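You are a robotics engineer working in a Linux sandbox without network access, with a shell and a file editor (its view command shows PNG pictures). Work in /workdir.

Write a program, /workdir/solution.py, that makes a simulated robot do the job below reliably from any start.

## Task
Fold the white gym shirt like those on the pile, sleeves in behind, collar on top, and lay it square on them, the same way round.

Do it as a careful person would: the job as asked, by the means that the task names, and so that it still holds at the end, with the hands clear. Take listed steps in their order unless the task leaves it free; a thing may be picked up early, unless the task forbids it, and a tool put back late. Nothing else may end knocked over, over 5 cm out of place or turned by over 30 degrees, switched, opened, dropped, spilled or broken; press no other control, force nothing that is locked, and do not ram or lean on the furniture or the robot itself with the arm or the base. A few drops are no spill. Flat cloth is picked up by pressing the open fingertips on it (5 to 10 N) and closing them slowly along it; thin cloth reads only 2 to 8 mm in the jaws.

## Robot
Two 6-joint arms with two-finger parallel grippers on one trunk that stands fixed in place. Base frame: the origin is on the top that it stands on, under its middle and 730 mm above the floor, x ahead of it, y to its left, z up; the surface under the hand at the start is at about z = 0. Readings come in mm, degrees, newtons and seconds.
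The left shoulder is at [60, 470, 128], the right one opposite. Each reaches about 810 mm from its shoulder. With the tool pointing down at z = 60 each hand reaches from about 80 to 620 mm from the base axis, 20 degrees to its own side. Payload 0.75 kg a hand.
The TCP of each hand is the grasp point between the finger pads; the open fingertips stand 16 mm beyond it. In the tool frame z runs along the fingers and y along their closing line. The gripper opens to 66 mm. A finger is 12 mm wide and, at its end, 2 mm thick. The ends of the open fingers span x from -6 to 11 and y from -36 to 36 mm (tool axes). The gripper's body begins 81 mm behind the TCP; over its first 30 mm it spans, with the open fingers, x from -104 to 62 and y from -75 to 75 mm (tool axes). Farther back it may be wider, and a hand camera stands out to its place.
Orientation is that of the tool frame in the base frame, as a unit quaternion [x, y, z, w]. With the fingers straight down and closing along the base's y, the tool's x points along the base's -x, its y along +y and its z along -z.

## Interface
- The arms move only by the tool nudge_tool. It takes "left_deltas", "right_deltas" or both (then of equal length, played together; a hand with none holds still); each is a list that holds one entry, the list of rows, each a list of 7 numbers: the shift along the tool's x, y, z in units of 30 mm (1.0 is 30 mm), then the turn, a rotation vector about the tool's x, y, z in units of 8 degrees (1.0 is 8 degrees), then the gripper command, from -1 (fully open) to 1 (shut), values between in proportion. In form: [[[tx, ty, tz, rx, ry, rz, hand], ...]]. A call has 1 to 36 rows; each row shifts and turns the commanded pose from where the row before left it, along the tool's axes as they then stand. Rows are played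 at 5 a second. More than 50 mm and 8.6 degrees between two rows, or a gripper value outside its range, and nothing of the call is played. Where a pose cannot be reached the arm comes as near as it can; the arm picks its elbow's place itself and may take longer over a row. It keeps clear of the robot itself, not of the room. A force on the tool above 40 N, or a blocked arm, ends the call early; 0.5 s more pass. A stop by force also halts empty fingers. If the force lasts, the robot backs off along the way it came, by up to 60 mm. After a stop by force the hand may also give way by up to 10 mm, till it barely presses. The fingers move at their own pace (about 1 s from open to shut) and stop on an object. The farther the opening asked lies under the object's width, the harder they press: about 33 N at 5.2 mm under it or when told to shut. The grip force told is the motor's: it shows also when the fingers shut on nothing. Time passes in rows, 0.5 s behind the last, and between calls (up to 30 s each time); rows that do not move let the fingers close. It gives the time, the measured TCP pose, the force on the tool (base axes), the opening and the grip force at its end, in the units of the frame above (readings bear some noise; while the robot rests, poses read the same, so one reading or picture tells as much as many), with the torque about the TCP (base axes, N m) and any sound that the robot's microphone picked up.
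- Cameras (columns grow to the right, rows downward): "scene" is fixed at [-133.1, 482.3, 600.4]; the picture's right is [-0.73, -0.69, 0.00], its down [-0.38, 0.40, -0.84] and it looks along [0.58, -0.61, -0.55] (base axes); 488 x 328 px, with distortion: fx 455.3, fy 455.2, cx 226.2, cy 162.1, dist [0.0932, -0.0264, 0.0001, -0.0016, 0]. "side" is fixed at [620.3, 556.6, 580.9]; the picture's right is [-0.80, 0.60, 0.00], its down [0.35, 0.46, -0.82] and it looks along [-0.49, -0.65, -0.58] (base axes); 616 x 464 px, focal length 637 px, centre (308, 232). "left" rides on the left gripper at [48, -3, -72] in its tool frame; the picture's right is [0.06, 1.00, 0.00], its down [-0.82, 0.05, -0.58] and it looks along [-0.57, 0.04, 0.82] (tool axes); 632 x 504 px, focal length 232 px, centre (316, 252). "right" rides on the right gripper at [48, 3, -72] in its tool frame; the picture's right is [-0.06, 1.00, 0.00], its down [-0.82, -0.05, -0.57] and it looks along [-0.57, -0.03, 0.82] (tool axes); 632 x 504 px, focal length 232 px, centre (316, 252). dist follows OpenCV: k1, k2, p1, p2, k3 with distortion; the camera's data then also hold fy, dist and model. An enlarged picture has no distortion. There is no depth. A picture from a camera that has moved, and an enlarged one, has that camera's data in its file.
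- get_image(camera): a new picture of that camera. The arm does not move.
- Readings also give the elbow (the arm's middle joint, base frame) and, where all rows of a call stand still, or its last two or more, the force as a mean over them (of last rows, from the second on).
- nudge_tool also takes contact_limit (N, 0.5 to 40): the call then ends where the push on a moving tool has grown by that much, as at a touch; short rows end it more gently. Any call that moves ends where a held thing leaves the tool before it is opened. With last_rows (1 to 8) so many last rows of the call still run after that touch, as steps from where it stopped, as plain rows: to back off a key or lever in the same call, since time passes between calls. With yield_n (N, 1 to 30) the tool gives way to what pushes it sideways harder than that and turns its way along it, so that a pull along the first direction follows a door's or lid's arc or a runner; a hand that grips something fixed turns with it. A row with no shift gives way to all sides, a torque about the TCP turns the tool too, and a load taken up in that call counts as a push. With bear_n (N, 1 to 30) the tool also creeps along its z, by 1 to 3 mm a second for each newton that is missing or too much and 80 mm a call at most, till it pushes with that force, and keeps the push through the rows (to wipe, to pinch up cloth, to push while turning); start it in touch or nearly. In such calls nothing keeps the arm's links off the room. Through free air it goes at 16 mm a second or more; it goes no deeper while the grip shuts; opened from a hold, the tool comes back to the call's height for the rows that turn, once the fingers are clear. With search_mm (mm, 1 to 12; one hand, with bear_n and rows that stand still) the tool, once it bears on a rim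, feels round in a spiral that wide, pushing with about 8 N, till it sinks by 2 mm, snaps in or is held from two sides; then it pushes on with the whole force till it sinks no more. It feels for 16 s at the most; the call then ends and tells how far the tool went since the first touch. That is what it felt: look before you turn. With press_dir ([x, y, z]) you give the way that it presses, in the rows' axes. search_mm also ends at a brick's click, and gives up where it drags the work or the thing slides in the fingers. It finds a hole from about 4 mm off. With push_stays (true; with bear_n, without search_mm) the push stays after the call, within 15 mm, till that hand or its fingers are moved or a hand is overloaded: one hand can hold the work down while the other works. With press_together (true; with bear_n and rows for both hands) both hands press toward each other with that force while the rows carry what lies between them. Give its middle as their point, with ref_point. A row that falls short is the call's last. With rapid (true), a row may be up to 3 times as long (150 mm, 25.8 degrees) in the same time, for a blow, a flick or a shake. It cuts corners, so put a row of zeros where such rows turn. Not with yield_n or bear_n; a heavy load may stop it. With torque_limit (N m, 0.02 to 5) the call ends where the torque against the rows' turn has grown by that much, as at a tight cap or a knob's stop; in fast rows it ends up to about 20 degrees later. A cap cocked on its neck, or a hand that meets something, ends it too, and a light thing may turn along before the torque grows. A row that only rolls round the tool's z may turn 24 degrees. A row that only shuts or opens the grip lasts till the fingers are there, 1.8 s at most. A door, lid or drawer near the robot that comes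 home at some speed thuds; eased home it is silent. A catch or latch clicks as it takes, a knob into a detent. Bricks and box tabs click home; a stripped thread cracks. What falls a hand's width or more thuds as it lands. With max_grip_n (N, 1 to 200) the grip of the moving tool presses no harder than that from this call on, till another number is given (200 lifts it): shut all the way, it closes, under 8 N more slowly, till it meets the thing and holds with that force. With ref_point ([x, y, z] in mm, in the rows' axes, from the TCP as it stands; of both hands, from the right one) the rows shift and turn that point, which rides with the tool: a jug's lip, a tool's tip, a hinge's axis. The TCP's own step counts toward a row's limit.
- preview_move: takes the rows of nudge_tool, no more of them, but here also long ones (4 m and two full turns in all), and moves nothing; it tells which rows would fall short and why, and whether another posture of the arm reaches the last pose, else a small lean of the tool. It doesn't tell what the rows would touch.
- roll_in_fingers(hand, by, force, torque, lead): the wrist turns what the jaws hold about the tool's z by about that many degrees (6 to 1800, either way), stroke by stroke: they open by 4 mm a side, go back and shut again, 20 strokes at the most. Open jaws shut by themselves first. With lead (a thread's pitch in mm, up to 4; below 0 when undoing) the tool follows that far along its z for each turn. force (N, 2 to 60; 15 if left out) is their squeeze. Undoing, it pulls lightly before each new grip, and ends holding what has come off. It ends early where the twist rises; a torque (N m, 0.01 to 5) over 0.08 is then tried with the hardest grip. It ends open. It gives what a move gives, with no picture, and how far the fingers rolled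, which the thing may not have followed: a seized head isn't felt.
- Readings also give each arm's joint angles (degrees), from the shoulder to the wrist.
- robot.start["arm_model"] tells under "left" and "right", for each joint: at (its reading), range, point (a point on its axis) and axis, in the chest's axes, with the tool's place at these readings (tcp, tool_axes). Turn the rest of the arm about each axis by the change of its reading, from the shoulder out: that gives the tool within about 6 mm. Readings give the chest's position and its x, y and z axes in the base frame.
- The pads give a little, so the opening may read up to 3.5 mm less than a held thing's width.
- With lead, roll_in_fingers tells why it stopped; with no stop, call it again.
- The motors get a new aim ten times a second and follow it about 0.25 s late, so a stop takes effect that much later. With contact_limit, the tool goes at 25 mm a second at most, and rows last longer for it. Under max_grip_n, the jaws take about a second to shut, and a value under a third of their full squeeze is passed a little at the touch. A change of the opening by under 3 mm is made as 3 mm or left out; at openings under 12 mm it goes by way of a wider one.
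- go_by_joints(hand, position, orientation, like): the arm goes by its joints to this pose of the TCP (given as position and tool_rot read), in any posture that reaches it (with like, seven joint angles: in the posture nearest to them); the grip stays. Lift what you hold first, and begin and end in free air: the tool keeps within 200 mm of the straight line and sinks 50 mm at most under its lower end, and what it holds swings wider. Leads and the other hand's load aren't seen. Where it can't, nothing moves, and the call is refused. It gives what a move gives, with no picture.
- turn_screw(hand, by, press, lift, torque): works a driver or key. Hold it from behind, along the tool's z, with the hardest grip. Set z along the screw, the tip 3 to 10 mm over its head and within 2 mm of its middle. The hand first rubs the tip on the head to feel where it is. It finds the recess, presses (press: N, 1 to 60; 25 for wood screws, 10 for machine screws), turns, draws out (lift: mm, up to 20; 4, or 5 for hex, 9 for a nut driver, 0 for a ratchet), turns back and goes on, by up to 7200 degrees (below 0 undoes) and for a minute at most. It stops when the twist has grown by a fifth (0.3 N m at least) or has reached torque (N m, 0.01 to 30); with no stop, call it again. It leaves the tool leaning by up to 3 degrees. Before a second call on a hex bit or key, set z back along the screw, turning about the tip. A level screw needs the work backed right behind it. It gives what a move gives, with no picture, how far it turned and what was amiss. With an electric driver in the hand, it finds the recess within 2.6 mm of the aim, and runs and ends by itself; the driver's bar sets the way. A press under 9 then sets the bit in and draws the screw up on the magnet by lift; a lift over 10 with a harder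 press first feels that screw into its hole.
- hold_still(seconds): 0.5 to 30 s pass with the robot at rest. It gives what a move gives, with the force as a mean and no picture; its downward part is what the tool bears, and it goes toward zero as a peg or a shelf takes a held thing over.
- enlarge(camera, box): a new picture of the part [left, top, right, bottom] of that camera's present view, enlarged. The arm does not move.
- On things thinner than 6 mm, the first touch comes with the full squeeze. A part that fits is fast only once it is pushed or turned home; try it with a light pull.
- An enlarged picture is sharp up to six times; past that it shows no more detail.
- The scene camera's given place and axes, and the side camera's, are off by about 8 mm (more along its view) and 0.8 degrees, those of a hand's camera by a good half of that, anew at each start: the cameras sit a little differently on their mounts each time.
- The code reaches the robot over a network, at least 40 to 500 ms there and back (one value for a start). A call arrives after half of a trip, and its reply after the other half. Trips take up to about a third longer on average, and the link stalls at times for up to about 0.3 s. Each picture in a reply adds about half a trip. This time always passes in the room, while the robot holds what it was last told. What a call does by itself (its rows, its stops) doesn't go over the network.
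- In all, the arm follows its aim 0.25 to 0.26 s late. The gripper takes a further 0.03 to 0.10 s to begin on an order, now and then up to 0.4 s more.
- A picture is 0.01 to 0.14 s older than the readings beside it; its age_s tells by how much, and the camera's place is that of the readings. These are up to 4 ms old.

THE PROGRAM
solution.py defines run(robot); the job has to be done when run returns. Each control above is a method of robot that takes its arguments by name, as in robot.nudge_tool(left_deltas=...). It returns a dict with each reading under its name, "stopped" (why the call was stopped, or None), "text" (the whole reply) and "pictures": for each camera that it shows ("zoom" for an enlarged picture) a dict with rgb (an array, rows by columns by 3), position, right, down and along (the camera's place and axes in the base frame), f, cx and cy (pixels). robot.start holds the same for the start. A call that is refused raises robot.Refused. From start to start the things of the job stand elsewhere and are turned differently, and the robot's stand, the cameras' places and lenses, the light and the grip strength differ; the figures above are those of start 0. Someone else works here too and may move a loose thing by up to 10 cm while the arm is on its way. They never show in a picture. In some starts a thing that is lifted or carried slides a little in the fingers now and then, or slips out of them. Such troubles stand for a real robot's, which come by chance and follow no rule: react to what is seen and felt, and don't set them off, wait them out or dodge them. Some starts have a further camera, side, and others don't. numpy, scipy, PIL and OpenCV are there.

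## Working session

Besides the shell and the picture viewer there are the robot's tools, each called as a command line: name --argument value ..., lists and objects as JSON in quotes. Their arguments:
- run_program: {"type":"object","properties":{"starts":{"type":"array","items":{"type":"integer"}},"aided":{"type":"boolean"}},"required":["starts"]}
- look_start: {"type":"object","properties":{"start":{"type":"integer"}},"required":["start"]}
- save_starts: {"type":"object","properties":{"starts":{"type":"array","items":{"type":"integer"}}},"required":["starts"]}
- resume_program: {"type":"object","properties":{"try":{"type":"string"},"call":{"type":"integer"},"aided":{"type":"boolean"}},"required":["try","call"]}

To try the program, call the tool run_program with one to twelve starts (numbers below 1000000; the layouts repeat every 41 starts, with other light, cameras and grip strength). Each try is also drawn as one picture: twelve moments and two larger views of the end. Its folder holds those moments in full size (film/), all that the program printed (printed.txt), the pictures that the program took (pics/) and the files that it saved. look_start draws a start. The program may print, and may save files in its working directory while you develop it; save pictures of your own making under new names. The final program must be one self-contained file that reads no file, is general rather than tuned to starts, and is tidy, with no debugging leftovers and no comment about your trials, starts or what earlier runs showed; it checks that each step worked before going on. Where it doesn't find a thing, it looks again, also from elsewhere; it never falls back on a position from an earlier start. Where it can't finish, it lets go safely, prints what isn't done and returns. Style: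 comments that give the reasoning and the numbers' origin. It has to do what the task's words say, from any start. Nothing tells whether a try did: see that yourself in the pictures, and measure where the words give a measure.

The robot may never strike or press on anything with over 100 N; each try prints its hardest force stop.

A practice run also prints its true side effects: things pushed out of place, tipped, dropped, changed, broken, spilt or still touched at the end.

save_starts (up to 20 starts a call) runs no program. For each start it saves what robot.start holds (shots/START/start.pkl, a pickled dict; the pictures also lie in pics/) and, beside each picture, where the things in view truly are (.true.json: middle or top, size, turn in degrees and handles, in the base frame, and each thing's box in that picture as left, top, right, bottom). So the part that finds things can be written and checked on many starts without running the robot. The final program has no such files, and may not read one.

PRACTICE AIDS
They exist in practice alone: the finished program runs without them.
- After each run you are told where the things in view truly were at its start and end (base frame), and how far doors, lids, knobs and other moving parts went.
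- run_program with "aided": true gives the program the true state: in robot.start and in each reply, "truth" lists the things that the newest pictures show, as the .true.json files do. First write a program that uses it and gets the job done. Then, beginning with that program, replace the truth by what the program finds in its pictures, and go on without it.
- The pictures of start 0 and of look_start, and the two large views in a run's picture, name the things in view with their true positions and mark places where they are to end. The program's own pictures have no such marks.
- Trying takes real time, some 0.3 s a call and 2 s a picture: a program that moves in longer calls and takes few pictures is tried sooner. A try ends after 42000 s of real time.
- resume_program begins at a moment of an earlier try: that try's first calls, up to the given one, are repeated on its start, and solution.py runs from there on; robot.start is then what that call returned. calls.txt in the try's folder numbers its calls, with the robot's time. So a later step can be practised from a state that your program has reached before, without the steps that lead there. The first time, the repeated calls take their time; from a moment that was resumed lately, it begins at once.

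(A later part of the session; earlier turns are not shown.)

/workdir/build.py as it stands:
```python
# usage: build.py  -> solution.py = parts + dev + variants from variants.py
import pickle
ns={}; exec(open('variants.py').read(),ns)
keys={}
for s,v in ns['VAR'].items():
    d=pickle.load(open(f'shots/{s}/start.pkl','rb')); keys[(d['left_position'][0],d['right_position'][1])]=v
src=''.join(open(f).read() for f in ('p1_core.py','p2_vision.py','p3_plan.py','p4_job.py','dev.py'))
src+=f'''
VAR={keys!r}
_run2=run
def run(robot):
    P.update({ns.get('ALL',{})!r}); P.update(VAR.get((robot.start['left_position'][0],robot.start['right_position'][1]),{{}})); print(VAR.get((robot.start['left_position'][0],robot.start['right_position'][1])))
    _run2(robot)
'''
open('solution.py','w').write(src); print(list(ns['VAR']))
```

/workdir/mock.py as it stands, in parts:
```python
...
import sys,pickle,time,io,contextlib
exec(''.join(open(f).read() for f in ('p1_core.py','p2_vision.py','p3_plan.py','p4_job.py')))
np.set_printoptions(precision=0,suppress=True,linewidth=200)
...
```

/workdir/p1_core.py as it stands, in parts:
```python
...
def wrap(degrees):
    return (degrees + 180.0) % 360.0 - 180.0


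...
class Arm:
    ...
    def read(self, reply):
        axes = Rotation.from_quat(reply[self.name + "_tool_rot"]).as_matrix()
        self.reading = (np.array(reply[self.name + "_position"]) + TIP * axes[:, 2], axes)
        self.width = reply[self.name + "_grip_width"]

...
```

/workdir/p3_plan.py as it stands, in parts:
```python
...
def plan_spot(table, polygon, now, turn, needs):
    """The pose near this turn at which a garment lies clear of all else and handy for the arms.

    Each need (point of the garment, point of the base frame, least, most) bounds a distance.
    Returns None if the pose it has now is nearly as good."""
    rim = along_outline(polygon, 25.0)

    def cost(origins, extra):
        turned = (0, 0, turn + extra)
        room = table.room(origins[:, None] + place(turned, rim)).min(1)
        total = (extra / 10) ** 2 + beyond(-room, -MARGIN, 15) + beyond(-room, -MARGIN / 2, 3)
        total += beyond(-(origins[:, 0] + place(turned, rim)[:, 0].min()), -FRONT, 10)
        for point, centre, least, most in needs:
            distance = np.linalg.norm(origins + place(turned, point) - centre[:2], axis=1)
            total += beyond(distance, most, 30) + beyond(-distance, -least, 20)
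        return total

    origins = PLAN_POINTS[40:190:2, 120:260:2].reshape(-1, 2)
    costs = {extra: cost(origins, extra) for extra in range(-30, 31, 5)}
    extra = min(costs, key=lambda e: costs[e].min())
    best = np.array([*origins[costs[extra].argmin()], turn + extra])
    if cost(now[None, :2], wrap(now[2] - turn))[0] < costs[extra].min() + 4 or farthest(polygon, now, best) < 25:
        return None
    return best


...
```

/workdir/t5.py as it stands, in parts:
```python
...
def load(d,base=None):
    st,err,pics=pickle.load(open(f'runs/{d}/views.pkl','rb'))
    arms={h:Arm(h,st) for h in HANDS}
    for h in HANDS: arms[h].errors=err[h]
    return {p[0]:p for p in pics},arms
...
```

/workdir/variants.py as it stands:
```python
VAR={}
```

```bash
cd /workdir && python3 -c "
import pickle
for s in (0,41,82,123,164,205,246,1,2,3):
    d=pickle.load(open(f'shots/{s}/start.pkl','rb')); print(s,d['left_position'],d['right_position'],list(d['pictures']))
"; cat runs/022_start12/printed.txt | tail -20; grep -v '^ ' runs/022_start12/log.txt | cut -c1-220 | head -70
```

```text
0 [365.6, 338.7, 266.0] [349.4, -55.4, 205.7] ['scene', 'right', 'left', 'side']
41 [376.7, 347.7, 283.6] [343.6, -84.9, 206.4] ['scene', 'right', 'left', 'side']
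82 [300.1, 188.6, 251.1] [352.5, -31.0, 205.7] ['scene', 'right', 'left', 'side']
123 [312.0, 279.2, 311.2] [345.1, -78.7, 206.1] ['scene', 'right', 'left', 'side']
164 [392.8, 260.2, 207.6] [353.3, -21.7, 204.8] ['scene', 'right', 'left', 'side']
205 [363.0, 304.4, 249.4] [350.0, -52.9, 206.0] ['scene', 'right', 'left', 'side']
246 [348.4, 231.5, 207.8] [350.5, -49.9, 205.8] ['scene', 'right', 'left', 'side']
1 [415.7, 295.6, 207.7] [345.9, -76.0, 205.9] ['scene', 'right', 'left', 'side']
2 [306.5, 333.9, 247.9] [395.5, -469.5, 204.8] ['scene', 'right', 'left', 'side']
3 [347.3, 233.6, 260.3] [339.1, -100.6, 206.1] ['scene', 'right', 'left', 'side']
{'crise': 0.55, 'fast': 6, 'sweep': 15, 'pin': 34}
survey [155.7  89.3  20.7] [ 267.3 -235.2    9.7] [219.8 179.4] far 756.0
slide [155.7  89.3  20.7] -> [ 340. -104.   90.] {'left': array([375., 130.]), 'right': array([ 35., -20.])} 18
measure [ 340. -104.   90.    0.    0.    0.    0.    0.    0.] -> [ 337.3 -103.1   88.5    0.     0.     0.     0.     0.     0. ] borne 0.66
fold left [570.  221.5   2. ] [325.  227.8  14. ] yaw -90 lean 10 roll 35 +0 slack 8 head 43 gap 140
fold right [470.  -88.5   2. ] [389.  -86.4  14. ] yaw 90 lean 10 roll 18 +0 slack 24 head 29 gap 140
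PINCH 0 42 {'left': 2.2, 'right': 3.4}
measure [ 337.3 -103.1   88.5    0.     0.     0.     0.    91.7   91.7] -> [ 337.7 -103.8   87.5    0.     1.     0.     0.    92.7   90.9] borne 0.90
fold left [127.8 235.9   2. ] [372.3 225.4  14. ] yaw 90 lean 0 roll 35 +0 slack 21 head 50 gap 101
fold right [206.3 -80.1   2. ] [288.2 -83.7  14. ] yaw -90 lean 0 roll 35 +0 slack 25 head 25 gap 101
PINCH 0 42 {'left': 4.0, 'right': 3.7}
measure [ 337.7 -103.8   87.5    0.     1.    91.2   92.1   92.7   90.9] -> [ 336.3 -115.9   89.5    8.3    3.7   87.4   93.9  100.    93.9] borne 1.00
slide [ 336.3 -115.9   89.5] -> [580.   0. 180.] {'left': array([405.,   0.]), 'right': array([75.,  0.])} 23
measure [580.   -0.  180.    8.3   3.7  87.4  93.9 100.   93.9] -> [579.5 -14.3 175.3  20.7  10.2  89.6  91.6 103.9  95.2] borne 0.93
fold left [182.1  98.1   2. ] [552.2  78.4  24. ] yaw 90 lean 28 roll 0 +0 slack 9 head 41 gap 43
fold right [167.8 -56.    2. ] [538.8 -97.8  24. ] yaw -90 lean 20 roll 0 +0 slack 16 head 30 gap 43
PINCH 0 40 {'right': 3.7, 'left': 3.4}
measure [480.7  -4.3  -4.7] [224.8 189.4] -> [477.4  -4.6  -6.9 210.7 199.1] borne 0.96
measure [477.4  -4.6  -6.9] [210.7 199.1] -> [481.3  11.2  -4.  213.  202.8] borne 0.98
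pile [ 267.3 -235.2    9.7] -> [ 268.6 -233.5    7.6]
lack -111.55492727307683
beside [ -3.1 214.3] -11.659435005802408
spot [-20.   0.]
measure [ 514.  -209.3   10.6] [213.  202.8] -> [ 512.6 -203.2   11.3  209.6  197.9] borne 0.92
beside [ 1.2 -2.3] 3.63046026362062
R beside shirt c [232.  -1.] 11.0 corners [[329, 106, 5], [132, 84, 10], [139, -100, 16], [345, -90, 18]] top 38.0 neck [337.   3.] 9.0
R beside pile 31.0 [-10.  -0.] turn 0.4
R beside pile 10.0 [ 4. -3.] turn -1.6
PINCH 0 46.0 {'right': 4.3}
nearest -103.79791148349258 30 0
given 89 [0.5 2.  3.3]
R pull shirt c [25. -5.] 56.0 corners [[138, 76, 26], [-57, 87, 63], [-67, -89, 66], [115, -106, 55]] top 90.0 neck [120. -18.] 40.0
R pull pile 31.0 [-10.  -0.] turn 0.4
R pull pile 10.0 [ 4. -3.] turn -1.6
nearest -90.79511905910582 30 0
given 86 [1.3 3.3 4.5]
R pull shirt c [-5. -7.] 56.0 corners [[116, 79, 42], [-86, 86, 63], [-95, -93, 65], [98, -105, 36]] top 85.0 neck [ 92. -18.] 48.0
R pull pile 31.0 [-10.  -0.] turn 0.4
R pull pile 10.0 [ 4. -3.] turn -1.6
nearest -92.14204197669306 30 0
R down shirt c [-17.  -7.] 55.0 corners [[104, 79, 45], [-99, 85, 63], [-107, -94, 65], [88, -108, 43]] top 81.0 neck [ 80. -18.] 48.0
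R down pile 31.0 [-10.  -0.] turn 0.4
R down pile 10.0 [ 4. -3.] turn -1.6
R end shirt c [-17.  -7.] 54.0 corners [[104, 79, 45], [-99, 84, 63], [-108, -93, 65], [87, -109, 42]] top 81.0 neck [ 80. -18.] 48.0
R end pile 31.0 [-10.  -0.] turn 0.4
R end pile 10.0 [ 4. -3.] turn -1.6
END t=150 wall=3120
```

```bash
cd /workdir && python3 - <<'E'
s=open('p3_plan.py').read()
s=s.replace("""    if cost(now[None, :2], wrap(now[2] - turn))[0] < costs[extra].min() + 4 or""","""    print('spot cost', cost(now[None, :2], wrap(now[2] - turn))[0], costs[extra].min())
    if cost(now[None, :2], wrap(now[2] - turn))[0] < costs[extra].min() + 4 or""")
open('p3_plan.py','w').write(s)
E
time python3 mock.py 34,1,6,24,20,3,30,12,21,9,17,27 2>&1 | grep -E "==|spot|slide|!!|shove|lack|nearest" | cut -c1-150
```

```text
== 34
   !! call rows 10 slack 18 -1 gap 404 handgap 250 head 999 post 321 t=3
spot cost 152.87584603776736 9.9981752455614
slide [146. 133.  -2.] -> [340. -48.  85.] {'left': array([375., 120.]), 'right': array([ 35., -60.])} 22
spot cost 9.998175245561391 9.9981752455614
fold left [592. 261.   2.] [350. 282.  14.] yaw -90 lean 20 roll 18 +0 slack 8 head 53 gap 179
fold right [473. -42.   2.] [395. -35.  14.] yaw 90 lean 20 roll 18 +0 slack 18 head 22 gap 179
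spot cost 6.995101252643753 0.0
slide [340. -48.  85.] -> [452. -40.  90.] {'left': array([375., 110.]), 'right': array([35., 30.])} 8
spot cost 0.0 0.0
fold left [228. 290.   2.] [470. 290.  14.] yaw 90 lean 10 roll 35 +0 slack 16 head 43 gap 138
fold right [320. -22.   2.] [398. -22.  14.] yaw -105 lean 10 roll 18 +0 slack 15 head 25 gap 138
spot cost 268.6684992179885 7.000822967764774
slide [452. -40.  90.] -> [588.  32. 175.] {'left': array([405.,   0.]), 'right': array([75.,  0.])} 22
spot cost 7.000822967764774 7.000822967764774
fold left [190. 144.   2.] [603. 119.  24.] yaw 90 lean 35 roll 0 +10 slack 4 head 30 gap 33
fold right [177.  -9.   2.] [587. -56.  24.] yaw -105 lean 10 roll 0 +20 slack 8 head 25 gap 33
   !! call rows 3 slack 8 -1 gap 221 handgap 41 head 53 post 430 t=113
   !! call rows 5 slack 8 -1 gap 221 handgap 41 head 53 post 430 t=115
lack -247.60622319151275
lack -247.60622319151275
nearest -109.6871787960928 30 0
nearest -106.6871787960928 30 0
nearest -106.6871787960928 30 0
== 1
spot cost 141.25225953591564 0.39112643991086377
slide [189.  -0.  10.] -> [ 340. -112.   90.] {'left': array([375., 130.]), 'right': array([ 35., -10.])} 21
spot cost 0.3911264399108623 0.39112643991086377
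fold left [565. 218.   2.] [318. 218.  14.] yaw -90 lean 10 roll 35 +0 slack 9 head 43 gap 140
fold right [474. -94.   2.] [389. -94.  14.] yaw 90 lean 10 roll 35 +0 slack 16 head 43 gap 140
spot cost 0.0581189571274357 0.0
fold left [115. 218.   2.] [362. 218.  14.] yaw 90 lean 0 roll 35 +0 slack 24 head 50 gap 101
fold right [206. -94.   2.] [291. -94.  14.] yaw -90 lean 0 roll 35 +0 slack 26 head 50 gap 101
spot cost 186.94782437019617 3.6105504312498002
slide [ 340. -112.   90.] -> [572.   0. 180.] {'left': array([405.,   0.]), 'right': array([75.,  0.])} 23
spot cost 3.6105504312497976 3.6105504312498002
fold left [166.  75.   2.] [580.  86.  24.] yaw 90 lean 20 roll 0 +20 slack 12 head 43 gap 22
fold right [166. -75.   2.] [580. -86.  24.] yaw -90 lean 20 roll 0 +20 slack 12 head 43 gap 22
lack 21.970740293601715
shove 120.23771693287527 83.26697663927357 28 20 -1
lack -4.999999999999998
lack -4.999999999999998
nearest -109.73771693287527 15 0
nearest -106.73771693287527 15 0
nearest -106.73771693287527 15 0
no shove
== 6
spot cost 203.83029674933508 0.27741748500463553
slide [156. 142. -22.] -> [ 340. -112.   90.] {'left': array([365., 150.]), 'right': array([ 35., -40.])} 28
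spot cost 0.2774174850046402 0.27741748500463553
fold left [564. 218.   2.] [320. 218.  14.] yaw -90 lean 10 roll 35 +0 slack 9 head 43 gap 140
fold right [472. -94.   2.] [392. -94.  14.] yaw 90 lean 10 roll 35 +0 slack 15 head 43 gap 140
spot cost 0.004158532991099643 0.0
fold left [116. 218.   2.] [360. 218.  14.] yaw 90 lean 0 roll 35 +0 slack 24 head 50 gap 101
fold right [208. -94.   2.] [288. -94.  14.] yaw -90 lean 0 roll 35 +0 slack 26 head 50 gap 101
spot cost 187.12730183255374 3.5851403818312706
slide [ 340. -112.   90.] -> [572.   0. 180.] {'left': array([405.,   0.]), 'right': array([75.,  0.])} 23
spot cost 3.5851403818312706 3.5851403818312706
fold left [165.  76.   2.] [580.  87.  24.] yaw 90 lean 20 roll 0 +20 slack 12 head 43 gap 23
fold right [165. -76.   2.] [580. -87.  24.] yaw -90 lean 20 roll 0 +20 slack 12 head 43 gap 23
lack 13.846545731474793
shove 120.5 91.65345426852521 28 20 -1
lack -4.99999999999992
lack -4.99999999999992
nearest -110.0 15 0
nearest -107.0 15 0
nearest -107.0 15 0
no shove
== 24
spot cost 177.5673577280028 0.28694224642611565
slide [123. 162. -13.] -> [ 340. -112.   90.] {'left': array([375., 130.]), 'right': array([ 65., -50.])} 26
spot cost 0.28694224642611565 0.28694224642611565
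fold left [564. 218.   2.] [318. 218.  14.] yaw -90 lean 10 roll 35 +0 slack 9 head 43 gap 141
fold right [472. -94.   2.] [391. -94.  14.] yaw 90 lean 10 roll 35 +0 slack 16 head 43 gap 141
spot cost 0.0015575108005354728 0.0
fold left [116. 218.   2.] [362. 218.  14.] yaw 90 lean 0 roll 35 +0 slack 24 head 50 gap 101
fold right [208. -94.   2.] [289. -94.  14.] yaw -90 lean 0 roll 35 +0 slack 26 head 50 gap 101
spot cost 187.37016372826753 3.7339685766533495
slide [ 340. -112.   90.] -> [572.   0. 180.] {'left': array([405.,   0.]), 'right': array([75.,  0.])} 23
spot cost 3.7339685766533495 3.7339685766533495
fold left [165.  75.   2.] [580.  86.  24.] yaw 90 lean 20 roll 0 +20 slack 12 head 43 gap 22
fold right [165. -75.   2.] [580. -86.  24.] yaw -90 lean 20 roll 0 +20 slack 12 head 43 gap 22
lack 5.1539008159935
shove 122.01304979245916 101.85914897646566 28 10 1
lack -4.999999999999956
nearest -111.51304979245916 30 0
nearest -108.51304979245916 30 0
nearest -108.51304979245916 30 0
shove -117.01304979245916 -101.85914897646565 28 20 1
== 20
spot cost 142.3777074544216 0.27344180909951
slide [113.  72.  -2.] -> [ 340. -112.   90.] {'left': array([375., 130.]), 'right': array([ 45., -40.])} 24
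spot cost 0.2734418090995107 0.27344180909951
fold left [564. 218.   2.] [320. 218.  14.] yaw -90 lean 10 roll 35 +0 slack 9 head 43 gap 140
fold right [472. -94.   2.] [392. -94.  14.] yaw 90 lean 10 roll 35 +0 slack 15 head 43 gap 140
spot cost 0.00415853299110111 0.0
fold left [116. 218.   2.] [360. 218.  14.] yaw 90 lean 0 roll 35 +0 slack 24 head 50 gap 101
fold right [208. -94.   2.] [288. -94.  14.] yaw -90 lean 0 roll 35 +0 slack 26 head 50 gap 101
spot cost 187.1022761354444 3.574225323766633
slide [ 340. -112.   90.] -> [572.   0. 180.] {'left': array([405.,   0.]), 'right': array([75.,  0.])} 23
spot cost 3.574225323766633 3.574225323766633
fold left [165.  76.   2.] [580.  87.  24.] yaw 90 lean 20 roll 0 +20 slack 12 head 43 gap 23
fold right [165. -76.   2.] [580. -87.  24.] yaw -90 lean 20 roll 0 +20 slack 12 head 43 gap 23
lack -159.04282516214369
lack -159.04282516214369
nearest -110.0 -12 32
nearest -107.0 -12 24
nearest -107.0 -12 24
== 3
spot cost 144.28437649873666 0.2788099278423778
slide [153. -13.   6.] -> [ 340. -112.   90.] {'left': array([375., 130.]), 'right': array([ 35., -10.])} 21
spot cost 0.2788099278423801 0.2788099278423778
fold left [565. 219.   2.] [318. 219.  14.] yaw -90 lean 10 roll 35 +0 slack 9 head 43 gap 142
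fold right [472. -94.   2.] [390. -94.  14.] yaw 90 lean 10 roll 35 +0 slack 16 head 43 gap 142
spot cost 0.008994097789999822 0.0
fold left [115. 219.   2.] [362. 219.  14.] yaw 90 lean 0 roll 35 +0 slack 23 head 50 gap 102
fold right [208. -94.   2.] [290. -94.  14.] yaw -90 lean 0 roll 35 +0 slack 26 head 50 gap 102
spot cost 188.05758738637306 3.8632532616048643
slide [ 340. -112.   90.] -> [580.   0. 180.] {'left': array([405.,   0.]), 'right': array([75.,  0.])} 23
spot cost 3.8632532616048643 3.8632532616048643
fold left [172.  75.   2.] [588.  86.  24.] yaw 105 lean 20 roll 0 +10 slack 12 head 53 gap 32
fold right [172. -75.   2.] [588. -86.  24.] yaw -90 lean 28 roll 0 +10 slack 4 head 41 gap 32
lack -59.58878746102291
lack -59.58878746102291
lack -59.58878746102291
nearest -110.1922869291454 -12 0
nearest -107.1922869291454 -12 0
nearest -107.1922869291454 -12 0
== 30
spot cost 127.11748281946417 0.2737916493135595
slide [ 96. 100.   2.] -> [ 340. -112.   90.] {'left': array([375., 130.]), 'right': array([ 65., -50.])} 23
spot cost 0.2737916493135571 0.2737916493135595
fold left [564. 218.   2.] [320. 218.  14.] yaw -90 lean 10 roll 35 +0 slack 9 head 43 gap 140
fold right [472. -94.   2.] [392. -94.  14.] yaw 90 lean 10 roll 35 +0 slack 15 head 43 gap 140
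spot cost 0.00415853299110001 0.0
fold left [116. 218.   2.] [360. 218.  14.] yaw 90 lean 0 roll 35 +0 slack 24 head 50 gap 101
fold right [208. -94.   2.] [288. -94.  14.] yaw -90 lean 0 roll 35 +0 slack 26 head 50 gap 101
spot cost 186.99841460582877 3.574225323766633
slide [ 340. -112.   90.] -> [572.   0. 180.] {'left': array([405.,   0.]), 'right': array([75.,  0.])} 23
spot cost 3.5742253237666306 3.574225323766633
fold left [165.  76.   2.] [580.  87.  24.] yaw 90 lean 20 roll 0 +20 slack 12 head 43 gap 23
fold right [165. -76.   2.] [580. -87.  24.] yaw -90 lean 20 roll 0 +20 slack 12 head 43 gap 23
lack -57.521458756578575
lack -57.521458756578575
lack -57.521458756578575
nearest -110.0 30 0
nearest -107.0 30 0
nearest -107.0 30 0
== 12
spot cost 88.60382704675462 0.31763696688488163
slide [156.  90.  21.] -> [ 340. -104.   90.] {'left': array([375., 130.]), 'right': array([ 35., -30.])} 18
spot cost 0.31763696688488163 0.31763696688488163
fold left [564. 227.   2.] [321. 227.  14.] yaw -90 lean 10 roll 35 +0 slack 8 head 43 gap 140
fold right [472. -86.   2.] [393. -86.  14.] yaw 90 lean 10 roll 18 +0 slack 23 head 29 gap 140
spot cost 0.0047635846876572276 0.0
fold left [116. 227.   2.] [359. 227.  14.] yaw 90 lean 0 roll 35 +0 slack 22 head 50 gap 101
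fold right [208. -86.   2.] [287. -86.  14.] yaw -90 lean 0 roll 35 +0 slack 25 head 25 gap 101
spot cost 191.06568744817065 3.4503179256851726
slide [ 340. -104.   90.] -> [572.   0. 180.] {'left': array([405.,   0.]), 'right': array([75.,  0.])} 23
spot cost 3.4503179256851726 3.4503179256851726
fold left [165.  77.   2.] [580.  88.  24.] yaw 90 lean 20 roll 0 +10 slack 3 head 53 gap 25
fold right [165. -77.   2.] [580. -88.  24.] yaw -90 lean 20 roll 0 +10 slack 4 head 11 gap 25
lack -114.3719041770361
lack -114.3719041770361
nearest -109.62103996984837 30 0
nearest -106.62103996984837 30 0
nearest -106.62103996984837 30 0
== 21
spot cost 186.77170868946803 0.2737916493135595
slide [130. 194. -12.] -> [ 340. -112.   90.] {'left': array([375., 130.]), 'right': array([ 55., -60.])} 26
   !! call rows 12 slack 28 22 gap 284 handgap 99 head 119 post 106 t=22
   !! call rows 3 slack 28 20 gap 342 handgap 215 head 67 post 109 t=24
spot cost 0.27379164931356403 0.2737916493135595
fold left [564. 218.   2.] [320. 218.  14.] yaw -90 lean 10 roll 35 +0 slack 9 head 43 gap 139
fold right [472. -94.   2.] [392. -94.  14.] yaw 90 lean 10 roll 18 +0 slack 24 head 29 gap 139
spot cost 0.004158532991099643 0.0
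fold left [116. 218.   2.] [360. 218.  14.] yaw 90 lean 0 roll 35 +0 slack 24 head 50 gap 101
fold right [208. -94.   2.] [288. -94.  14.] yaw -90 lean 0 roll 35 +0 slack 26 head 25 gap 101
spot cost 186.9984146058287 3.574225323766633
slide [ 340. -112.   90.] -> [572.   0. 180.] {'left': array([405.,   0.]), 'right': array([75.,  0.])} 23
spot cost 3.574225323766633 3.574225323766633
fold left [165.  76.   2.] [580.  87.  24.] yaw 105 lean 20 roll 0 +10 slack 12 head 53 gap 23
fold right [165. -76.   2.] [580. -87.  24.] yaw -120 lean 28 roll 0 +0 slack 3 head 25 gap 23
lack -133.8988291890954
lack -133.8988291890954
nearest -110.0 30 0
nearest -107.0 30 0
nearest -107.0 30 0
== 9
   !! call rows 10 slack 22 -2 gap 375 handgap 211 head 999 post 274 t=3
spot cost 186.6258909056783 0.2696658688813808
slide [172. 170. -11.] -> [ 340. -112.   90.] {'left': array([375., 140.]), 'right': array([ 35., -60.])} 26
spot cost 0.26966586888138344 0.2696658688813808
fold left [564. 218.   2.] [320. 218.  14.] yaw -90 lean 10 roll 35 +0 slack 9 head 43 gap 140
fold right [472. -94.   2.] [392. -94.  14.] yaw 90 lean 10 roll 35 +0 slack 15 head 43 gap 140
spot cost 0.004158532991099643 0.0
fold left [116. 218.   2.] [360. 218.  14.] yaw 90 lean 0 roll 35 +0 slack 24 head 50 gap 101
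fold right [208. -94.   2.] [288. -94.  14.] yaw -90 lean 0 roll 35 +0 slack 26 head 50 gap 101
spot cost 187.02531207474163 3.5633303810587744
slide [ 340. -112.   90.] -> [572.   0. 180.] {'left': array([405.,   0.]), 'right': array([75.,  0.])} 23
spot cost 3.5633303810587744 3.5633303810587744
fold left [165.  76.   2.] [580.  87.  24.] yaw 90 lean 20 roll 0 +20 slack 12 head 43 gap 23
fold right [165. -76.   2.] [580. -87.  24.] yaw -90 lean 20 roll 0 +20 slack 12 head 43 gap 23
lack -10.022621765055405
lack -10.022621765055405
nearest -110.0 30 0
nearest -107.0 30 0
nearest -107.0 30 0
== 17
spot cost 124.62530497795318 0.2900255016280249
slide [65. 94.  7.] -> [ 340. -112.   90.] {'left': array([375., 130.]), 'right': array([  75., -100.])} 21
spot cost 0.2900255016280273 0.2900255016280249
fold left [565. 219.   2.] [320. 219.  14.] yaw -90 lean 10 roll 35 +0 slack 9 head 43 gap 142
fold right [473. -94.   2.] [392. -94.  14.] yaw 90 lean 10 roll 35 +0 slack 15 head 43 gap 142
spot cost 0.0071737611175766046 0.0
fold left [115. 219.   2.] [360. 219.  14.] yaw 90 lean 0 roll 35 +0 slack 23 head 50 gap 102
fold right [207. -94.   2.] [288. -94.  14.] yaw -90 lean 0 roll 35 +0 slack 26 head 50 gap 102
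spot cost 187.9630423103662 3.6605056299846113
slide [ 340. -112.   90.] -> [580.   0. 180.] {'left': array([405.,   0.]), 'right': array([75.,  0.])} 23
spot cost 3.6605056299846113 3.6605056299846113
fold left [172.  76.   2.] [588.  87.  24.] yaw 90 lean 20 roll 0 +20 slack 9 head 43 gap 24
fold right [172. -76.   2.] [588. -87.  24.] yaw -90 lean 20 roll 0 +20 slack 9 head 11 gap 24
lack -239.0379520673443
lack -239.0379520673443
nearest -109.876381255038 30 0
nearest -106.876381255038 30 0
nearest -106.876381255038 30 0
== 27
spot cost 137.4705076987442 0.2659396760243645
slide [80. 83. -3.] -> [ 340. -112.   90.] {'left': array([375., 130.]), 'right': array([ 75., -80.])} 24
spot cost 0.2659396760243672 0.2659396760243645
fold left [564. 218.   2.] [320. 218.  14.] yaw -90 lean 10 roll 35 +0 slack 9 head 43 gap 140
fold right [472. -94.   2.] [392. -94.  14.] yaw 90 lean 10 roll 35 +0 slack 15 head 43 gap 140
spot cost 0.004158532991099643 0.0
fold left [116. 218.   2.] [360. 218.  14.] yaw 90 lean 0 roll 35 +0 slack 24 head 50 gap 101
fold right [208. -94.   2.] [288. -94.  14.] yaw -90 lean 0 roll 35 +0 slack 26 head 50 gap 101
spot cost 186.94839218905565 3.5524819819790707
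slide [ 340. -112.   90.] -> [572.   0. 180.] {'left': array([405.,   0.]), 'right': array([75.,  0.])} 23
spot cost 3.5524819819790707 3.5524819819790707
fold left [165.  76.   2.] [580.  87.  24.] yaw 90 lean 20 roll 0 +20 slack 12 head 43 gap 23
fold right [165. -76.   2.] [580. -87.  24.] yaw -90 lean 20 roll 0 +20 slack 12 head 43 gap 23
lack -65.86524619275049
lack -65.86524619275049
nearest -110.0 -12 0
nearest -107.0 0 0
nearest -107.0 0 0
real	1m8.146s
user	1m5.295s
sys	0m3.016s
```

save_starts --starts '[411,457,516,553,608,618,686,709,759,788,837,888]'

```text
shots/411: start.pkl, pics/000_scene.true.json, pics/000_right.true.json, pics/000_left.true.json, pics/000_side.true.json
shots/457: start.pkl, pics/000_scene.true.json, pics/000_right.true.json, pics/000_left.true.json, pics/000_side.true.json
shots/516: start.pkl, pics/000_scene.true.json, pics/000_right.true.json, pics/000_left.true.json, pics/000_side.true.json
shots/553: start.pkl, pics/000_scene.true.json, pics/000_right.true.json, pics/000_left.true.json, pics/000_side.true.json
shots/608: start.pkl, pics/000_scene.true.json, pics/000_right.true.json, pics/000_left.true.json, pics/000_side.true.json
shots/618: start.pkl, pics/000_scene.true.json, pics/000_right.true.json, pics/000_left.true.json, pics/000_side.true.json
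shots/686: start.pkl, pics/000_scene.true.json, pics/000_right.true.json, pics/000_left.true.json, pics/000_side.true.json
shots/709: start.pkl, pics/000_scene.true.json, pics/000_right.true.json, pics/000_left.true.json, pics/000_side.true.json
shots/759: start.pkl, pics/000_scene.true.json, pics/000_right.true.json, pics/000_left.true.json, pics/000_side.true.json
shots/788: start.pkl, pics/000_scene.true.json, pics/000_right.true.json, pics/000_left.true.json, pics/000_side.true.json
shots/837: start.pkl, pics/000_scene.true.json, pics/000_right.true.json, pics/000_left.true.json, pics/000_side.true.json
shots/888: start.pkl, pics/000_scene.true.json, pics/000_right.true.json, pics/000_left.true.json, pics/000_side.true.json
```

```bash
cd /workdir && python3 - <<'E'
s=open('p3_plan.py').read()
s=s.replace("""    print('spot cost', cost(now[None, :2], wrap(now[2] - turn))[0], costs[extra].min())
    if cost(now[None, :2], wrap(now[2] - turn))[0] < costs[extra].min() + 4 or""","""    if cost(now[None, :2], wrap(now[2] - turn))[0] < costs[extra].min() + 9 or""")
open('p3_plan.py','w').write(s)
E
cat > variants.py <<'E'
VAR={411:dict(xspread=3),
457:dict(sweep=10,dip=4),
516:dict(crise=.45,lift=78,tipout=9),
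553:dict(crise=.65,lift=95,dip=4,tipout=9),
608:dict(dip=4,tipout=9,pinv=-5),
618:dict(sweep=10,tipout=9,xnudge=(-15,0,-40,3)),
686:dict(crise=.45,sweep=10,dip=4,xnudge=(0,15,0,3)),
709:dict(xnudge=(15,0,40,4)),
759:dict(crise=.65,sweep=10,pinv=-5,xspread=3),
788:dict(lift=78,dip=4,tipout=9,xnudge=(0,-15,50,2)),
837:dict(crise=.45,lift=95,pinv=-5,tipout=9),
888:dict(crows=10,dip=4,xspread=5)}
E
python3 build.py && python3 -c "import ast;ast.parse(open('solution.py').read())" && python3 - <<'E'
import json,glob
for s,l in zip([411, 457, 516, 553, 608, 618, 686, 709, 759, 788, 837, 888],[1,6,24,20,34,3,30,12,21,9,17,27]):
    for q in (s,l):
        th={}
        for f in glob.glob(f'/workdir/shots/{q}/pics/*.true.json'):
            for t in json.load(open(f))['things']: th[(t['name'],tuple(t['centre']))]=t
        print(q,[(k[0][:8],k[1],t.get('yaw')) for k,t in sorted(th.items())])
E
```

```text
[411, 457, 516, 553, 608, 618, 686, 709, 759, 788, 837, 888]
411 [('folded g', (399.0, -407.0, 31.0), -75.0), ('folded g', (413.0, -406.0, 10.0), -78.0), ('peg bask', (312.0, 470.0, 35.0), -90.0), ('white gy', (416.0, 35.0, 2.0), None)]
1 [('folded g', (399.0, -407.0, 31.0), -75.0), ('folded g', (413.0, -406.0, 10.0), -78.0), ('peg bask', (312.0, 470.0, 35.0), -90.0), ('white gy', (416.0, 35.0, 2.0), None)]
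457 [('folded g', (395.0, -409.0, 31.0), -76.0), ('folded g', (408.0, -407.0, 10.0), -78.0), ('peg bask', (312.0, 470.0, 35.0), -90.0), ('white gy', (371.0, 56.0, 2.0), None)]
6 [('folded g', (395.0, -409.0, 31.0), -76.0), ('folded g', (408.0, -407.0, 10.0), -78.0), ('peg bask', (312.0, 470.0, 35.0), -90.0), ('white gy', (371.0, 56.0, 2.0), None)]
516 [('folded g', (435.0, -301.0, 31.0), -102.0), ('folded g', (443.0, -314.0, 10.0), -104.0), ('peg bask', (362.0, 520.0, 35.0), -90.0), ('white gy', (343.0, 118.0, 2.0), None)]
24 [('folded g', (435.0, -301.0, 31.0), -102.0), ('folded g', (443.0, -314.0, 10.0), -104.0), ('peg bask', (362.0, 520.0, 35.0), -90.0), ('white gy', (343.0, 118.0, 2.0), None)]
553 [('folded g', (274.0, -377.0, 31.0), -79.0), ('folded g', (288.0, -376.0, 10.0), -82.0), ('peg bask', (362.0, 520.0, 35.0), -90.0), ('white gy', (344.0, 62.0, 2.0), None)]
20 [('folded g', (274.0, -377.0, 31.0), -79.0), ('folded g', (288.0, -376.0, 10.0), -82.0), ('peg bask', (362.0, 520.0, 35.0), -90.0), ('white gy', (344.0, 62.0, 2.0), None)]
608 [('folded g', (211.0, -167.0, 31.0), -68.0), ('folded g', (224.0, -169.0, 10.0), -71.0), ('peg bask', (362.0, 570.0, 35.0), -90.0), ('white gy', (378.0, 128.0, 2.0), None)]
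34 [('folded g', (211.0, -167.0, 31.0), -68.0), ('folded g', (224.0, -169.0, 10.0), -71.0), ('peg bask', (362.0, 570.0, 35.0), -90.0), ('white gy', (378.0, 128.0, 2.0), None)]
618 [('folded g', (328.0, -445.0, 31.0), -98.0), ('folded g', (337.0, -460.0, 10.0), -100.0), ('peg bask', (312.0, 470.0, 35.0), -90.0), ('white gy', (386.0, 15.0, 2.0), None)]
3 [('folded g', (328.0, -445.0, 31.0), -98.0), ('folded g', (337.0, -460.0, 10.0), -100.0), ('peg bask', (312.0, 470.0, 35.0), -90.0), ('white gy', (386.0, 15.0, 2.0), None)]
686 [('folded g', (337.0, -442.0, 31.0), -112.0), ('folded g', (342.0, -448.0, 10.0), -115.0), ('peg bask', (312.0, 470.0, 35.0), -90.0), ('white gy', (327.0, 107.0, 2.0), None)]
30 [('folded g', (337.0, -442.0, 31.0), -112.0), ('folded g', (342.0, -448.0, 10.0), -115.0), ('peg bask', (312.0, 470.0, 35.0), -90.0), ('white gy', (327.0, 107.0, 2.0), None)]
709 [('folded g', (259.0, -235.0, 31.0), -82.0), ('folded g', (273.0, -236.0, 10.0), -84.0), ('peg bask', (312.0, 570.0, 35.0), -90.0), ('white gy', (365.0, 170.0, 2.0), None)]
12 [('folded g', (259.0, -235.0, 31.0), -82.0), ('folded g', (273.0, -236.0, 10.0), -84.0), ('peg bask', (312.0, 570.0, 35.0), -90.0), ('white gy', (365.0, 170.0, 2.0), None)]
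759 [('folded g', (298.0, -245.0, 31.0), -100.0), ('folded g', (306.0, -259.0, 10.0), -102.0), ('peg bask', (362.0, 570.0, 35.0), -90.0), ('white gy', (356.0, 144.0, 2.0), None)]
21 [('folded g', (298.0, -245.0, 31.0), -100.0), ('folded g', (306.0, -259.0, 10.0), -102.0), ('peg bask', (362.0, 570.0, 35.0), -90.0), ('white gy', (356.0, 144.0, 2.0), None)]
788 [('folded g', (370.0, -293.0, 31.0), -96.0), ('folded g', (379.0, -307.0, 10.0), -99.0), ('peg bask', (312.0, 570.0, 35.0), -90.0), ('white gy', (399.0, 128.0, 2.0), None)]
9 [('folded g', (370.0, -293.0, 31.0), -96.0), ('folded g', (379.0, -307.0, 10.0), -99.0), ('peg bask', (312.0, 570.0, 35.0), -90.0), ('white gy', (399.0, 128.0, 2.0), None)]
837 [('folded g', (139.0, -260.0, 31.0), -98.0), ('folded g', (148.0, -276.0, 10.0), -101.0), ('peg bask', (312.0, 570.0, 35.0), -90.0), ('white gy', (290.0, 126.0, 2.0), None)]
17 [('folded g', (139.0, -260.0, 31.0), -98.0), ('folded g', (148.0, -276.0, 10.0), -101.0), ('peg bask', (312.0, 570.0, 35.0), -90.0), ('white gy', (290.0, 126.0, 2.0), None)]
888 [('folded g', (315.0, -386.0, 31.0), -80.0), ('folded g', (328.0, -385.0, 10.0), -83.0), ('peg bask', (312.0, 470.0, 35.0), -90.0), ('white gy', (311.0, 72.0, 2.0), None)]
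27 [('folded g', (315.0, -386.0, 31.0), -80.0), ('folded g', (328.0, -385.0, 10.0), -83.0), ('peg bask', (312.0, 470.0, 35.0), -90.0), ('white gy', (311.0, 72.0, 2.0), None)]
```

run_program --starts '[411,457,516,553,608,618,686,709,759,788,837,888]' --aided true

```text
start 411: the program ran to its end; ended at 211 s after 131 calls; force stops 0; side effects: none; picture: runs/024_start411/film.png
truly, at the start (base frame, mm): white gym shirt middle [416.0, 35.0, 2.0], its own corners (two of the hem, then the upper outer ends) [[214.0, -167.0, 2.0], [161.0, 162.0, 2.0], [488.0, 302.0, 3.0], [570.0, -195.0, 3.0]], the middle of its top edge [616.0, 68.0, 2.0], 100% lying open; peg basket middle [312.0, 470.0, 35.0], turned -90.0 degrees; folded gym shirt middle [399.0, -407.0, 31.0], turned -75.0 degrees; folded gym shirt middle [413.0, -406.0, 10.0], turned -78.0 degrees
truly, at the end (base frame, mm): white gym shirt middle [361.0, -421.0, 55.0], its own corners (two of the hem, then the upper outer ends) [[439.0, -354.0, 52.0], [453.0, -435.0, 50.0], [377.0, -409.0, 47.0], [399.0, -440.0, 54.0]], the middle of its top edge [429.0, -382.0, 62.0], 26% lying open; folded gym shirt middle [367.0, -419.0, 31.0], turned -73.0 degrees; folded gym shirt middle [380.0, -418.0, 10.0], turned -76.0 degrees
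{'xspread': 3}

start 457: the program ran to its end; ended at 199 s after 124 calls; force stops 1, the hardest at 50 N; side effects: none; picture: runs/024_start457/film.png
truly, at the start (base frame, mm): white gym shirt middle [371.0, 56.0, 2.0], its own corners (two of the hem, then the upper outer ends) [[94.0, -13.0, 2.0], [217.0, 296.0, 2.0], [571.0, 248.0, 3.0], [384.0, -221.0, 3.0]], the middle of its top edge [559.0, -19.0, 2.0], 100% lying open; peg basket middle [312.0, 470.0, 35.0], turned -90.0 degrees; folded gym shirt middle [395.0, -409.0, 31.0], turned -76.0 degrees; folded gym shirt middle [408.0, -407.0, 10.0], turned -78.0 degrees
truly, at the end (base frame, mm): white gym shirt middle [355.0, -420.0, 54.0], its own corners (two of the hem, then the upper outer ends) [[445.0, -372.0, 52.0], [451.0, -449.0, 50.0], [379.0, -377.0, 53.0], [387.0, -462.0, 53.0]], the middle of its top edge [457.0, -382.0, 45.0], 27% lying open; folded gym shirt middle [369.0, -415.0, 31.0], turned -75.0 degrees; folded gym shirt middle [382.0, -414.0, 10.0], turned -77.0 degrees
{'sweep': 10, 'dip': 4}

start 516: the program ran to its end; ended at 186 s after 121 calls; force stops 0; side effects: none; picture: runs/024_start516/film.png
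truly, at the start (base frame, mm): white gym shirt middle [343.0, 118.0, 2.0], its own corners (two of the hem, then the upper outer ends) [[82.0, 2.0, 2.0], [150.0, 328.0, 2.0], [507.0, 342.0, 3.0], [404.0, -153.0, 3.0]], the middle of its top edge [542.0, 77.0, 2.0], 100% lying open; peg basket middle [362.0, 520.0, 35.0], turned -90.0 degrees; folded gym shirt middle [435.0, -301.0, 31.0], turned -102.0 degrees; folded gym shirt middle [443.0, -314.0, 10.0], turned -104.0 degrees
truly, at the end (base frame, mm): white gym shirt middle [425.0, -302.0, 54.0], its own corners (two of the hem, then the upper outer ends) [[542.0, -274.0, 52.0], [513.0, -360.0, 53.0], [470.0, -275.0, 47.0], [448.0, -332.0, 51.0]], the middle of its top edge [522.0, -334.0, 49.0], 27% lying open; folded gym shirt middle [426.0, -301.0, 31.0], turned -102.0 degrees; folded gym shirt middle [440.0, -314.0, 10.0], turned -104.0 degrees; peg basket middle [362.0, 520.0, 35.0], turned -90.0 degrees
{'crise': 0.45, 'lift': 78, 'tipout': 9}

start 553: the program ran to its end; ended at 180 s after 109 calls; force stops 0; side effects: none; picture: runs/024_start553/film.png
truly, at the start (base frame, mm): white gym shirt middle [344.0, 62.0, 2.0], its own corners (two of the hem, then the upper outer ends) [[106.0, -95.0, 2.0], [120.0, 238.0, 2.0], [470.0, 309.0, 3.0], [448.0, -195.0, 3.0]], the middle of its top edge [547.0, 53.0, 2.0], 100% lying open; folded gym shirt middle [274.0, -377.0, 31.0], turned -79.0 degrees; folded gym shirt middle [288.0, -376.0, 10.0], turned -82.0 degrees; peg basket middle [362.0, 520.0, 35.0], turned -90.0 degrees
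truly, at the end (base frame, mm): white gym shirt middle [265.0, -379.0, 54.0], its own corners (two of the hem, then the upper outer ends) [[341.0, -345.0, 50.0], [353.0, -402.0, 50.0], [251.0, -420.0, 50.0], [302.0, -416.0, 62.0]], the middle of its top edge [379.0, -370.0, 43.0], 28% lying open; folded gym shirt middle [274.0, -377.0, 31.0], turned -79.0 degrees; folded gym shirt middle [288.0, -376.0, 10.0], turned -82.0 degrees
{'crise': 0.65, 'lift': 95, 'dip': 4, 'tipout': 9}

start 608: the program ran to its end; ended at 166 s after 118 calls; force stops 0; side effects: none; picture: runs/024_start608/film.png
truly, at the start (base frame, mm): white gym shirt middle [378.0, 128.0, 2.0], its own corners (two of the hem, then the upper outer ends) [[140.0, -30.0, 2.0], [153.0, 303.0, 2.0], [503.0, 376.0, 3.0], [483.0, -129.0, 3.0]], the middle of its top edge [581.0, 120.0, 2.0], 100% lying open; folded gym shirt middle [211.0, -167.0, 31.0], turned -68.0 degrees; folded gym shirt middle [224.0, -169.0, 10.0], turned -71.0 degrees; peg basket middle [362.0, 570.0, 35.0], turned -90.0 degrees
truly, at the end (base frame, mm): white gym shirt middle [209.0, -176.0, 54.0], its own corners (two of the hem, then the upper outer ends) [[299.0, -105.0, 56.0], [316.0, -194.0, 52.0], [229.0, -126.0, 46.0], [250.0, -213.0, 59.0]], the middle of its top edge [309.0, -162.0, 49.0], 26% lying open; folded gym shirt middle [211.0, -168.0, 31.0], turned -68.0 degrees; folded gym shirt middle [224.0, -170.0, 10.0], turned -71.0 degrees; peg basket middle [362.0, 570.0, 35.0], turned -90.0 degrees
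{'dip': 4, 'tipout': 9, 'pinv': -5}

start 618: the program ran to its end; ended at 173 s after 117 calls; force stops 0; side effects: none; picture: runs/024_start618/film.png
truly, at the start (base frame, mm): white gym shirt middle [386.0, 15.0, 2.0], its own corners (two of the hem, then the upper outer ends) [[177.0, -179.0, 2.0], [136.0, 151.0, 2.0], [469.0, 279.0, 3.0], [531.0, -221.0, 3.0]], the middle of its top edge [587.0, 40.0, 2.0], 100% lying open; folded gym shirt middle [328.0, -445.0, 31.0], turned -98.0 degrees; folded gym shirt middle [337.0, -460.0, 10.0], turned -100.0 degrees; peg basket middle [312.0, 470.0, 35.0], turned -90.0 degrees
truly, at the end (base frame, mm): white gym shirt middle [316.0, -455.0, 53.0], its own corners (two of the hem, then the upper outer ends) [[412.0, -442.0, 51.0], [389.0, -516.0, 50.0], [374.0, -430.0, 49.0], [346.0, -507.0, 56.0]], the middle of its top edge [415.0, -482.0, 47.0], 27% lying open; folded gym shirt middle [328.0, -445.0, 31.0], turned -98.0 degrees; folded gym shirt middle [337.0, -460.0, 10.0], turned -100.0 degrees
{'sweep': 10, 'tipout': 9, 'xnudge': (-15, 0, -40, 3)}

start 686: the program ran to its end; ended at 219 s after 116 calls; force stops 0; side effects: none; picture: runs/024_start686/film.png
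truly, at the start (base frame, mm): white gym shirt middle [327.0, 107.0, 2.0], its own corners (two of the hem, then the upper outer ends) [[100.0, -66.0, 2.0], [91.0, 267.0, 2.0], [435.0, 363.0, 3.0], [449.0, -142.0, 3.0]], the middle of its top edge [530.0, 113.0, 2.0], 100% lying open; peg basket middle [312.0, 470.0, 35.0], turned -90.0 degrees; folded gym shirt middle [337.0, -442.0, 31.0], turned -112.0 degrees; folded gym shirt middle [342.0, -448.0, 10.0], turned -115.0 degrees
truly, at the end (base frame, mm): white gym shirt middle [326.0, -442.0, 53.0], its own corners (two of the hem, then the upper outer ends) [[431.0, -442.0, 51.0], [389.0, -504.0, 51.0], [376.0, -414.0, 51.0], [326.0, -505.0, 57.0]], the middle of its top edge [421.0, -492.0, 43.0], 28% lying open; folded gym shirt middle [336.0, -441.0, 31.0], turned -112.0 degrees; folded gym shirt middle [342.0, -448.0, 10.0], turned -115.0 degrees
{'crise': 0.45, 'sweep': 10, 'dip': 4, 'xnudge': (0, 15, 0, 3)}

start 709: the program ran to its end; ended at 164 s after 116 calls; force stops 0; side effects: none; picture: runs/024_start709/film.png
truly, at the start (base frame, mm): white gym shirt middle [365.0, 170.0, 2.0], its own corners (two of the hem, then the upper outer ends) [[207.0, -67.0, 2.0], [89.0, 245.0, 2.0], [383.0, 447.0, 3.0], [561.0, -26.0, 3.0]], the middle of its top edge [555.0, 242.0, 2.0], 100% lying open; peg basket middle [312.0, 570.0, 35.0], turned -90.0 degrees; folded gym shirt middle [259.0, -235.0, 31.0], turned -82.0 degrees; folded gym shirt middle [273.0, -236.0, 10.0], turned -84.0 degrees
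truly, at the end (base frame, mm): white gym shirt middle [253.0, -241.0, 53.0], its own corners (two of the hem, then the upper outer ends) [[346.0, -189.0, 50.0], [343.0, -277.0, 52.0], [268.0, -259.0, 47.0], [290.0, -287.0, 56.0]], the middle of its top edge [356.0, -261.0, 45.0], 28% lying open; folded gym shirt middle [258.0, -235.0, 31.0], turned -82.0 degrees; folded gym shirt middle [273.0, -236.0, 10.0], turned -84.0 degrees; peg basket middle [312.0, 570.0, 35.0], turned -90.0 degrees
{'xnudge': (15, 0, 40, 4)}

start 759: the program ran to its end; ended at 189 s after 123 calls; force stops 0; side effects: none; picture: runs/024_start759/film.png
truly, at the start (base frame, mm): white gym shirt middle [356.0, 144.0, 2.0], its own corners (two of the hem, then the upper outer ends) [[94.0, 31.0, 2.0], [166.0, 356.0, 2.0], [522.0, 365.0, 3.0], [414.0, -127.0, 3.0]], the middle of its top edge [554.0, 100.0, 2.0], 100% lying open; folded gym shirt middle [298.0, -245.0, 31.0], turned -100.0 degrees; peg basket middle [362.0, 570.0, 35.0], turned -90.0 degrees; folded gym shirt middle [306.0, -259.0, 10.0], turned -102.0 degrees
truly, at the end (base frame, mm): white gym shirt middle [312.0, -241.0, 60.0], its own corners (two of the hem, then the upper outer ends) [[362.0, -232.0, 51.0], [337.0, -308.0, 51.0], [386.0, -259.0, 43.0], [343.0, -237.0, 64.0]], the middle of its top edge [400.0, -281.0, 48.0], 26% lying open; folded gym shirt middle [297.0, -245.0, 31.0], turned -100.0 degrees; folded gym shirt middle [306.0, -259.0, 10.0], turned -102.0 degrees; peg basket middle [362.0, 570.0, 35.0], turned -90.0 degrees
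{'crise': 0.65, 'sweep': 10, 'pinv': -5, 'xspread': 3}

start 788: the program ran to its end; ended at 221 s after 147 calls; force stops 0; side effects: none; picture: runs/024_start788/film.png
truly, at the start (base frame, mm): white gym shirt middle [399.0, 128.0, 2.0], its own corners (two of the hem, then the upper outer ends) [[141.0, 7.0, 2.0], [202.0, 334.0, 2.0], [558.0, 355.0, 3.0], [465.0, -141.0, 3.0]], the middle of its top edge [598.0, 91.0, 2.0], 100% lying open; folded gym shirt middle [370.0, -293.0, 31.0], turned -96.0 degrees; peg basket middle [312.0, 570.0, 35.0], turned -90.0 degrees; folded gym shirt middle [379.0, -307.0, 10.0], turned -99.0 degrees
truly, at the end (base frame, mm): white gym shirt middle [368.0, -288.0, 52.0], its own corners (two of the hem, then the upper outer ends) [[461.0, -232.0, 50.0], [458.0, -322.0, 51.0], [413.0, -246.0, 48.0], [387.0, -349.0, 55.0]], the middle of its top edge [479.0, -309.0, 43.0], 28% lying open; folded gym shirt middle [370.0, -293.0, 31.0], turned -96.0 degrees; folded gym shirt middle [379.0, -307.0, 10.0], turned -99.0 degrees
{'lift': 78, 'dip': 4, 'tipout': 9, 'xnudge': (0, -15, 50, 2)}

start 837: the program ran to its end; ended at 182 s after 114 calls; force stops 0; side effects: none; picture: runs/024_start837/film.png
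truly, at the start (base frame, mm): white gym shirt middle [290.0, 126.0, 2.0], its own corners (two of the hem, then the upper outer ends) [[83.0, -70.0, 2.0], [38.0, 260.0, 2.0], [370.0, 391.0, 3.0], [437.0, -109.0, 3.0]], the middle of its top edge [491.0, 153.0, 2.0], 100% lying open; folded gym shirt middle [139.0, -260.0, 31.0], turned -98.0 degrees; folded gym shirt middle [148.0, -276.0, 10.0], turned -101.0 degrees; peg basket middle [312.0, 570.0, 35.0], turned -90.0 degrees
truly, at the end (base frame, mm): white gym shirt middle [141.0, -257.0, 47.0], its own corners (two of the hem, then the upper outer ends) [[244.0, -164.0, 14.0], [224.0, -315.0, 52.0], [197.0, -232.0, 54.0], [176.0, -88.0, 13.0]], the middle of its top edge [249.0, -285.0, 42.0], 36% lying open; folded gym shirt middle [139.0, -260.0, 31.0], turned -98.0 degrees; folded gym shirt middle [148.0, -276.0, 10.0], turned -101.0 degrees; peg basket middle [312.0, 570.0, 35.0], turned -90.0 degrees
{'crise': 0.45, 'lift': 95, 'pinv': -5, 'tipout': 9}

start 888: the program ran to its end; ended at 185 s after 121 calls; force stops 0; side effects: none; picture: runs/024_start888/film.png
truly, at the start (base frame, mm): white gym shirt middle [311.0, 72.0, 2.0], its own corners (two of the hem, then the upper outer ends) [[72.0, -83.0, 2.0], [88.0, 249.0, 2.0], [438.0, 318.0, 3.0], [413.0, -186.0, 3.0]], the middle of its top edge [514.0, 62.0, 2.0], 100% lying open; peg basket middle [312.0, 470.0, 35.0], turned -90.0 degrees; folded gym shirt middle [315.0, -386.0, 31.0], turned -80.0 degrees; folded gym shirt middle [328.0, -385.0, 10.0], turned -83.0 degrees
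truly, at the end (base frame, mm): white gym shirt middle [275.0, -390.0, 53.0], its own corners (two of the hem, then the upper outer ends) [[358.0, -332.0, 51.0], [369.0, -411.0, 51.0], [298.0, -355.0, 47.0], [303.0, -401.0, 50.0]], the middle of its top edge [380.0, -375.0, 43.0], 27% lying open; folded gym shirt middle [272.0, -395.0, 31.0], turned -77.0 degrees; folded gym shirt middle [313.0, -389.0, 10.0], turned -81.0 degrees; peg basket middle [312.0, 470.0, 35.0], turned -90.0 degrees
{'crows': 10, 'dip': 4, 'xspread': 5}
```

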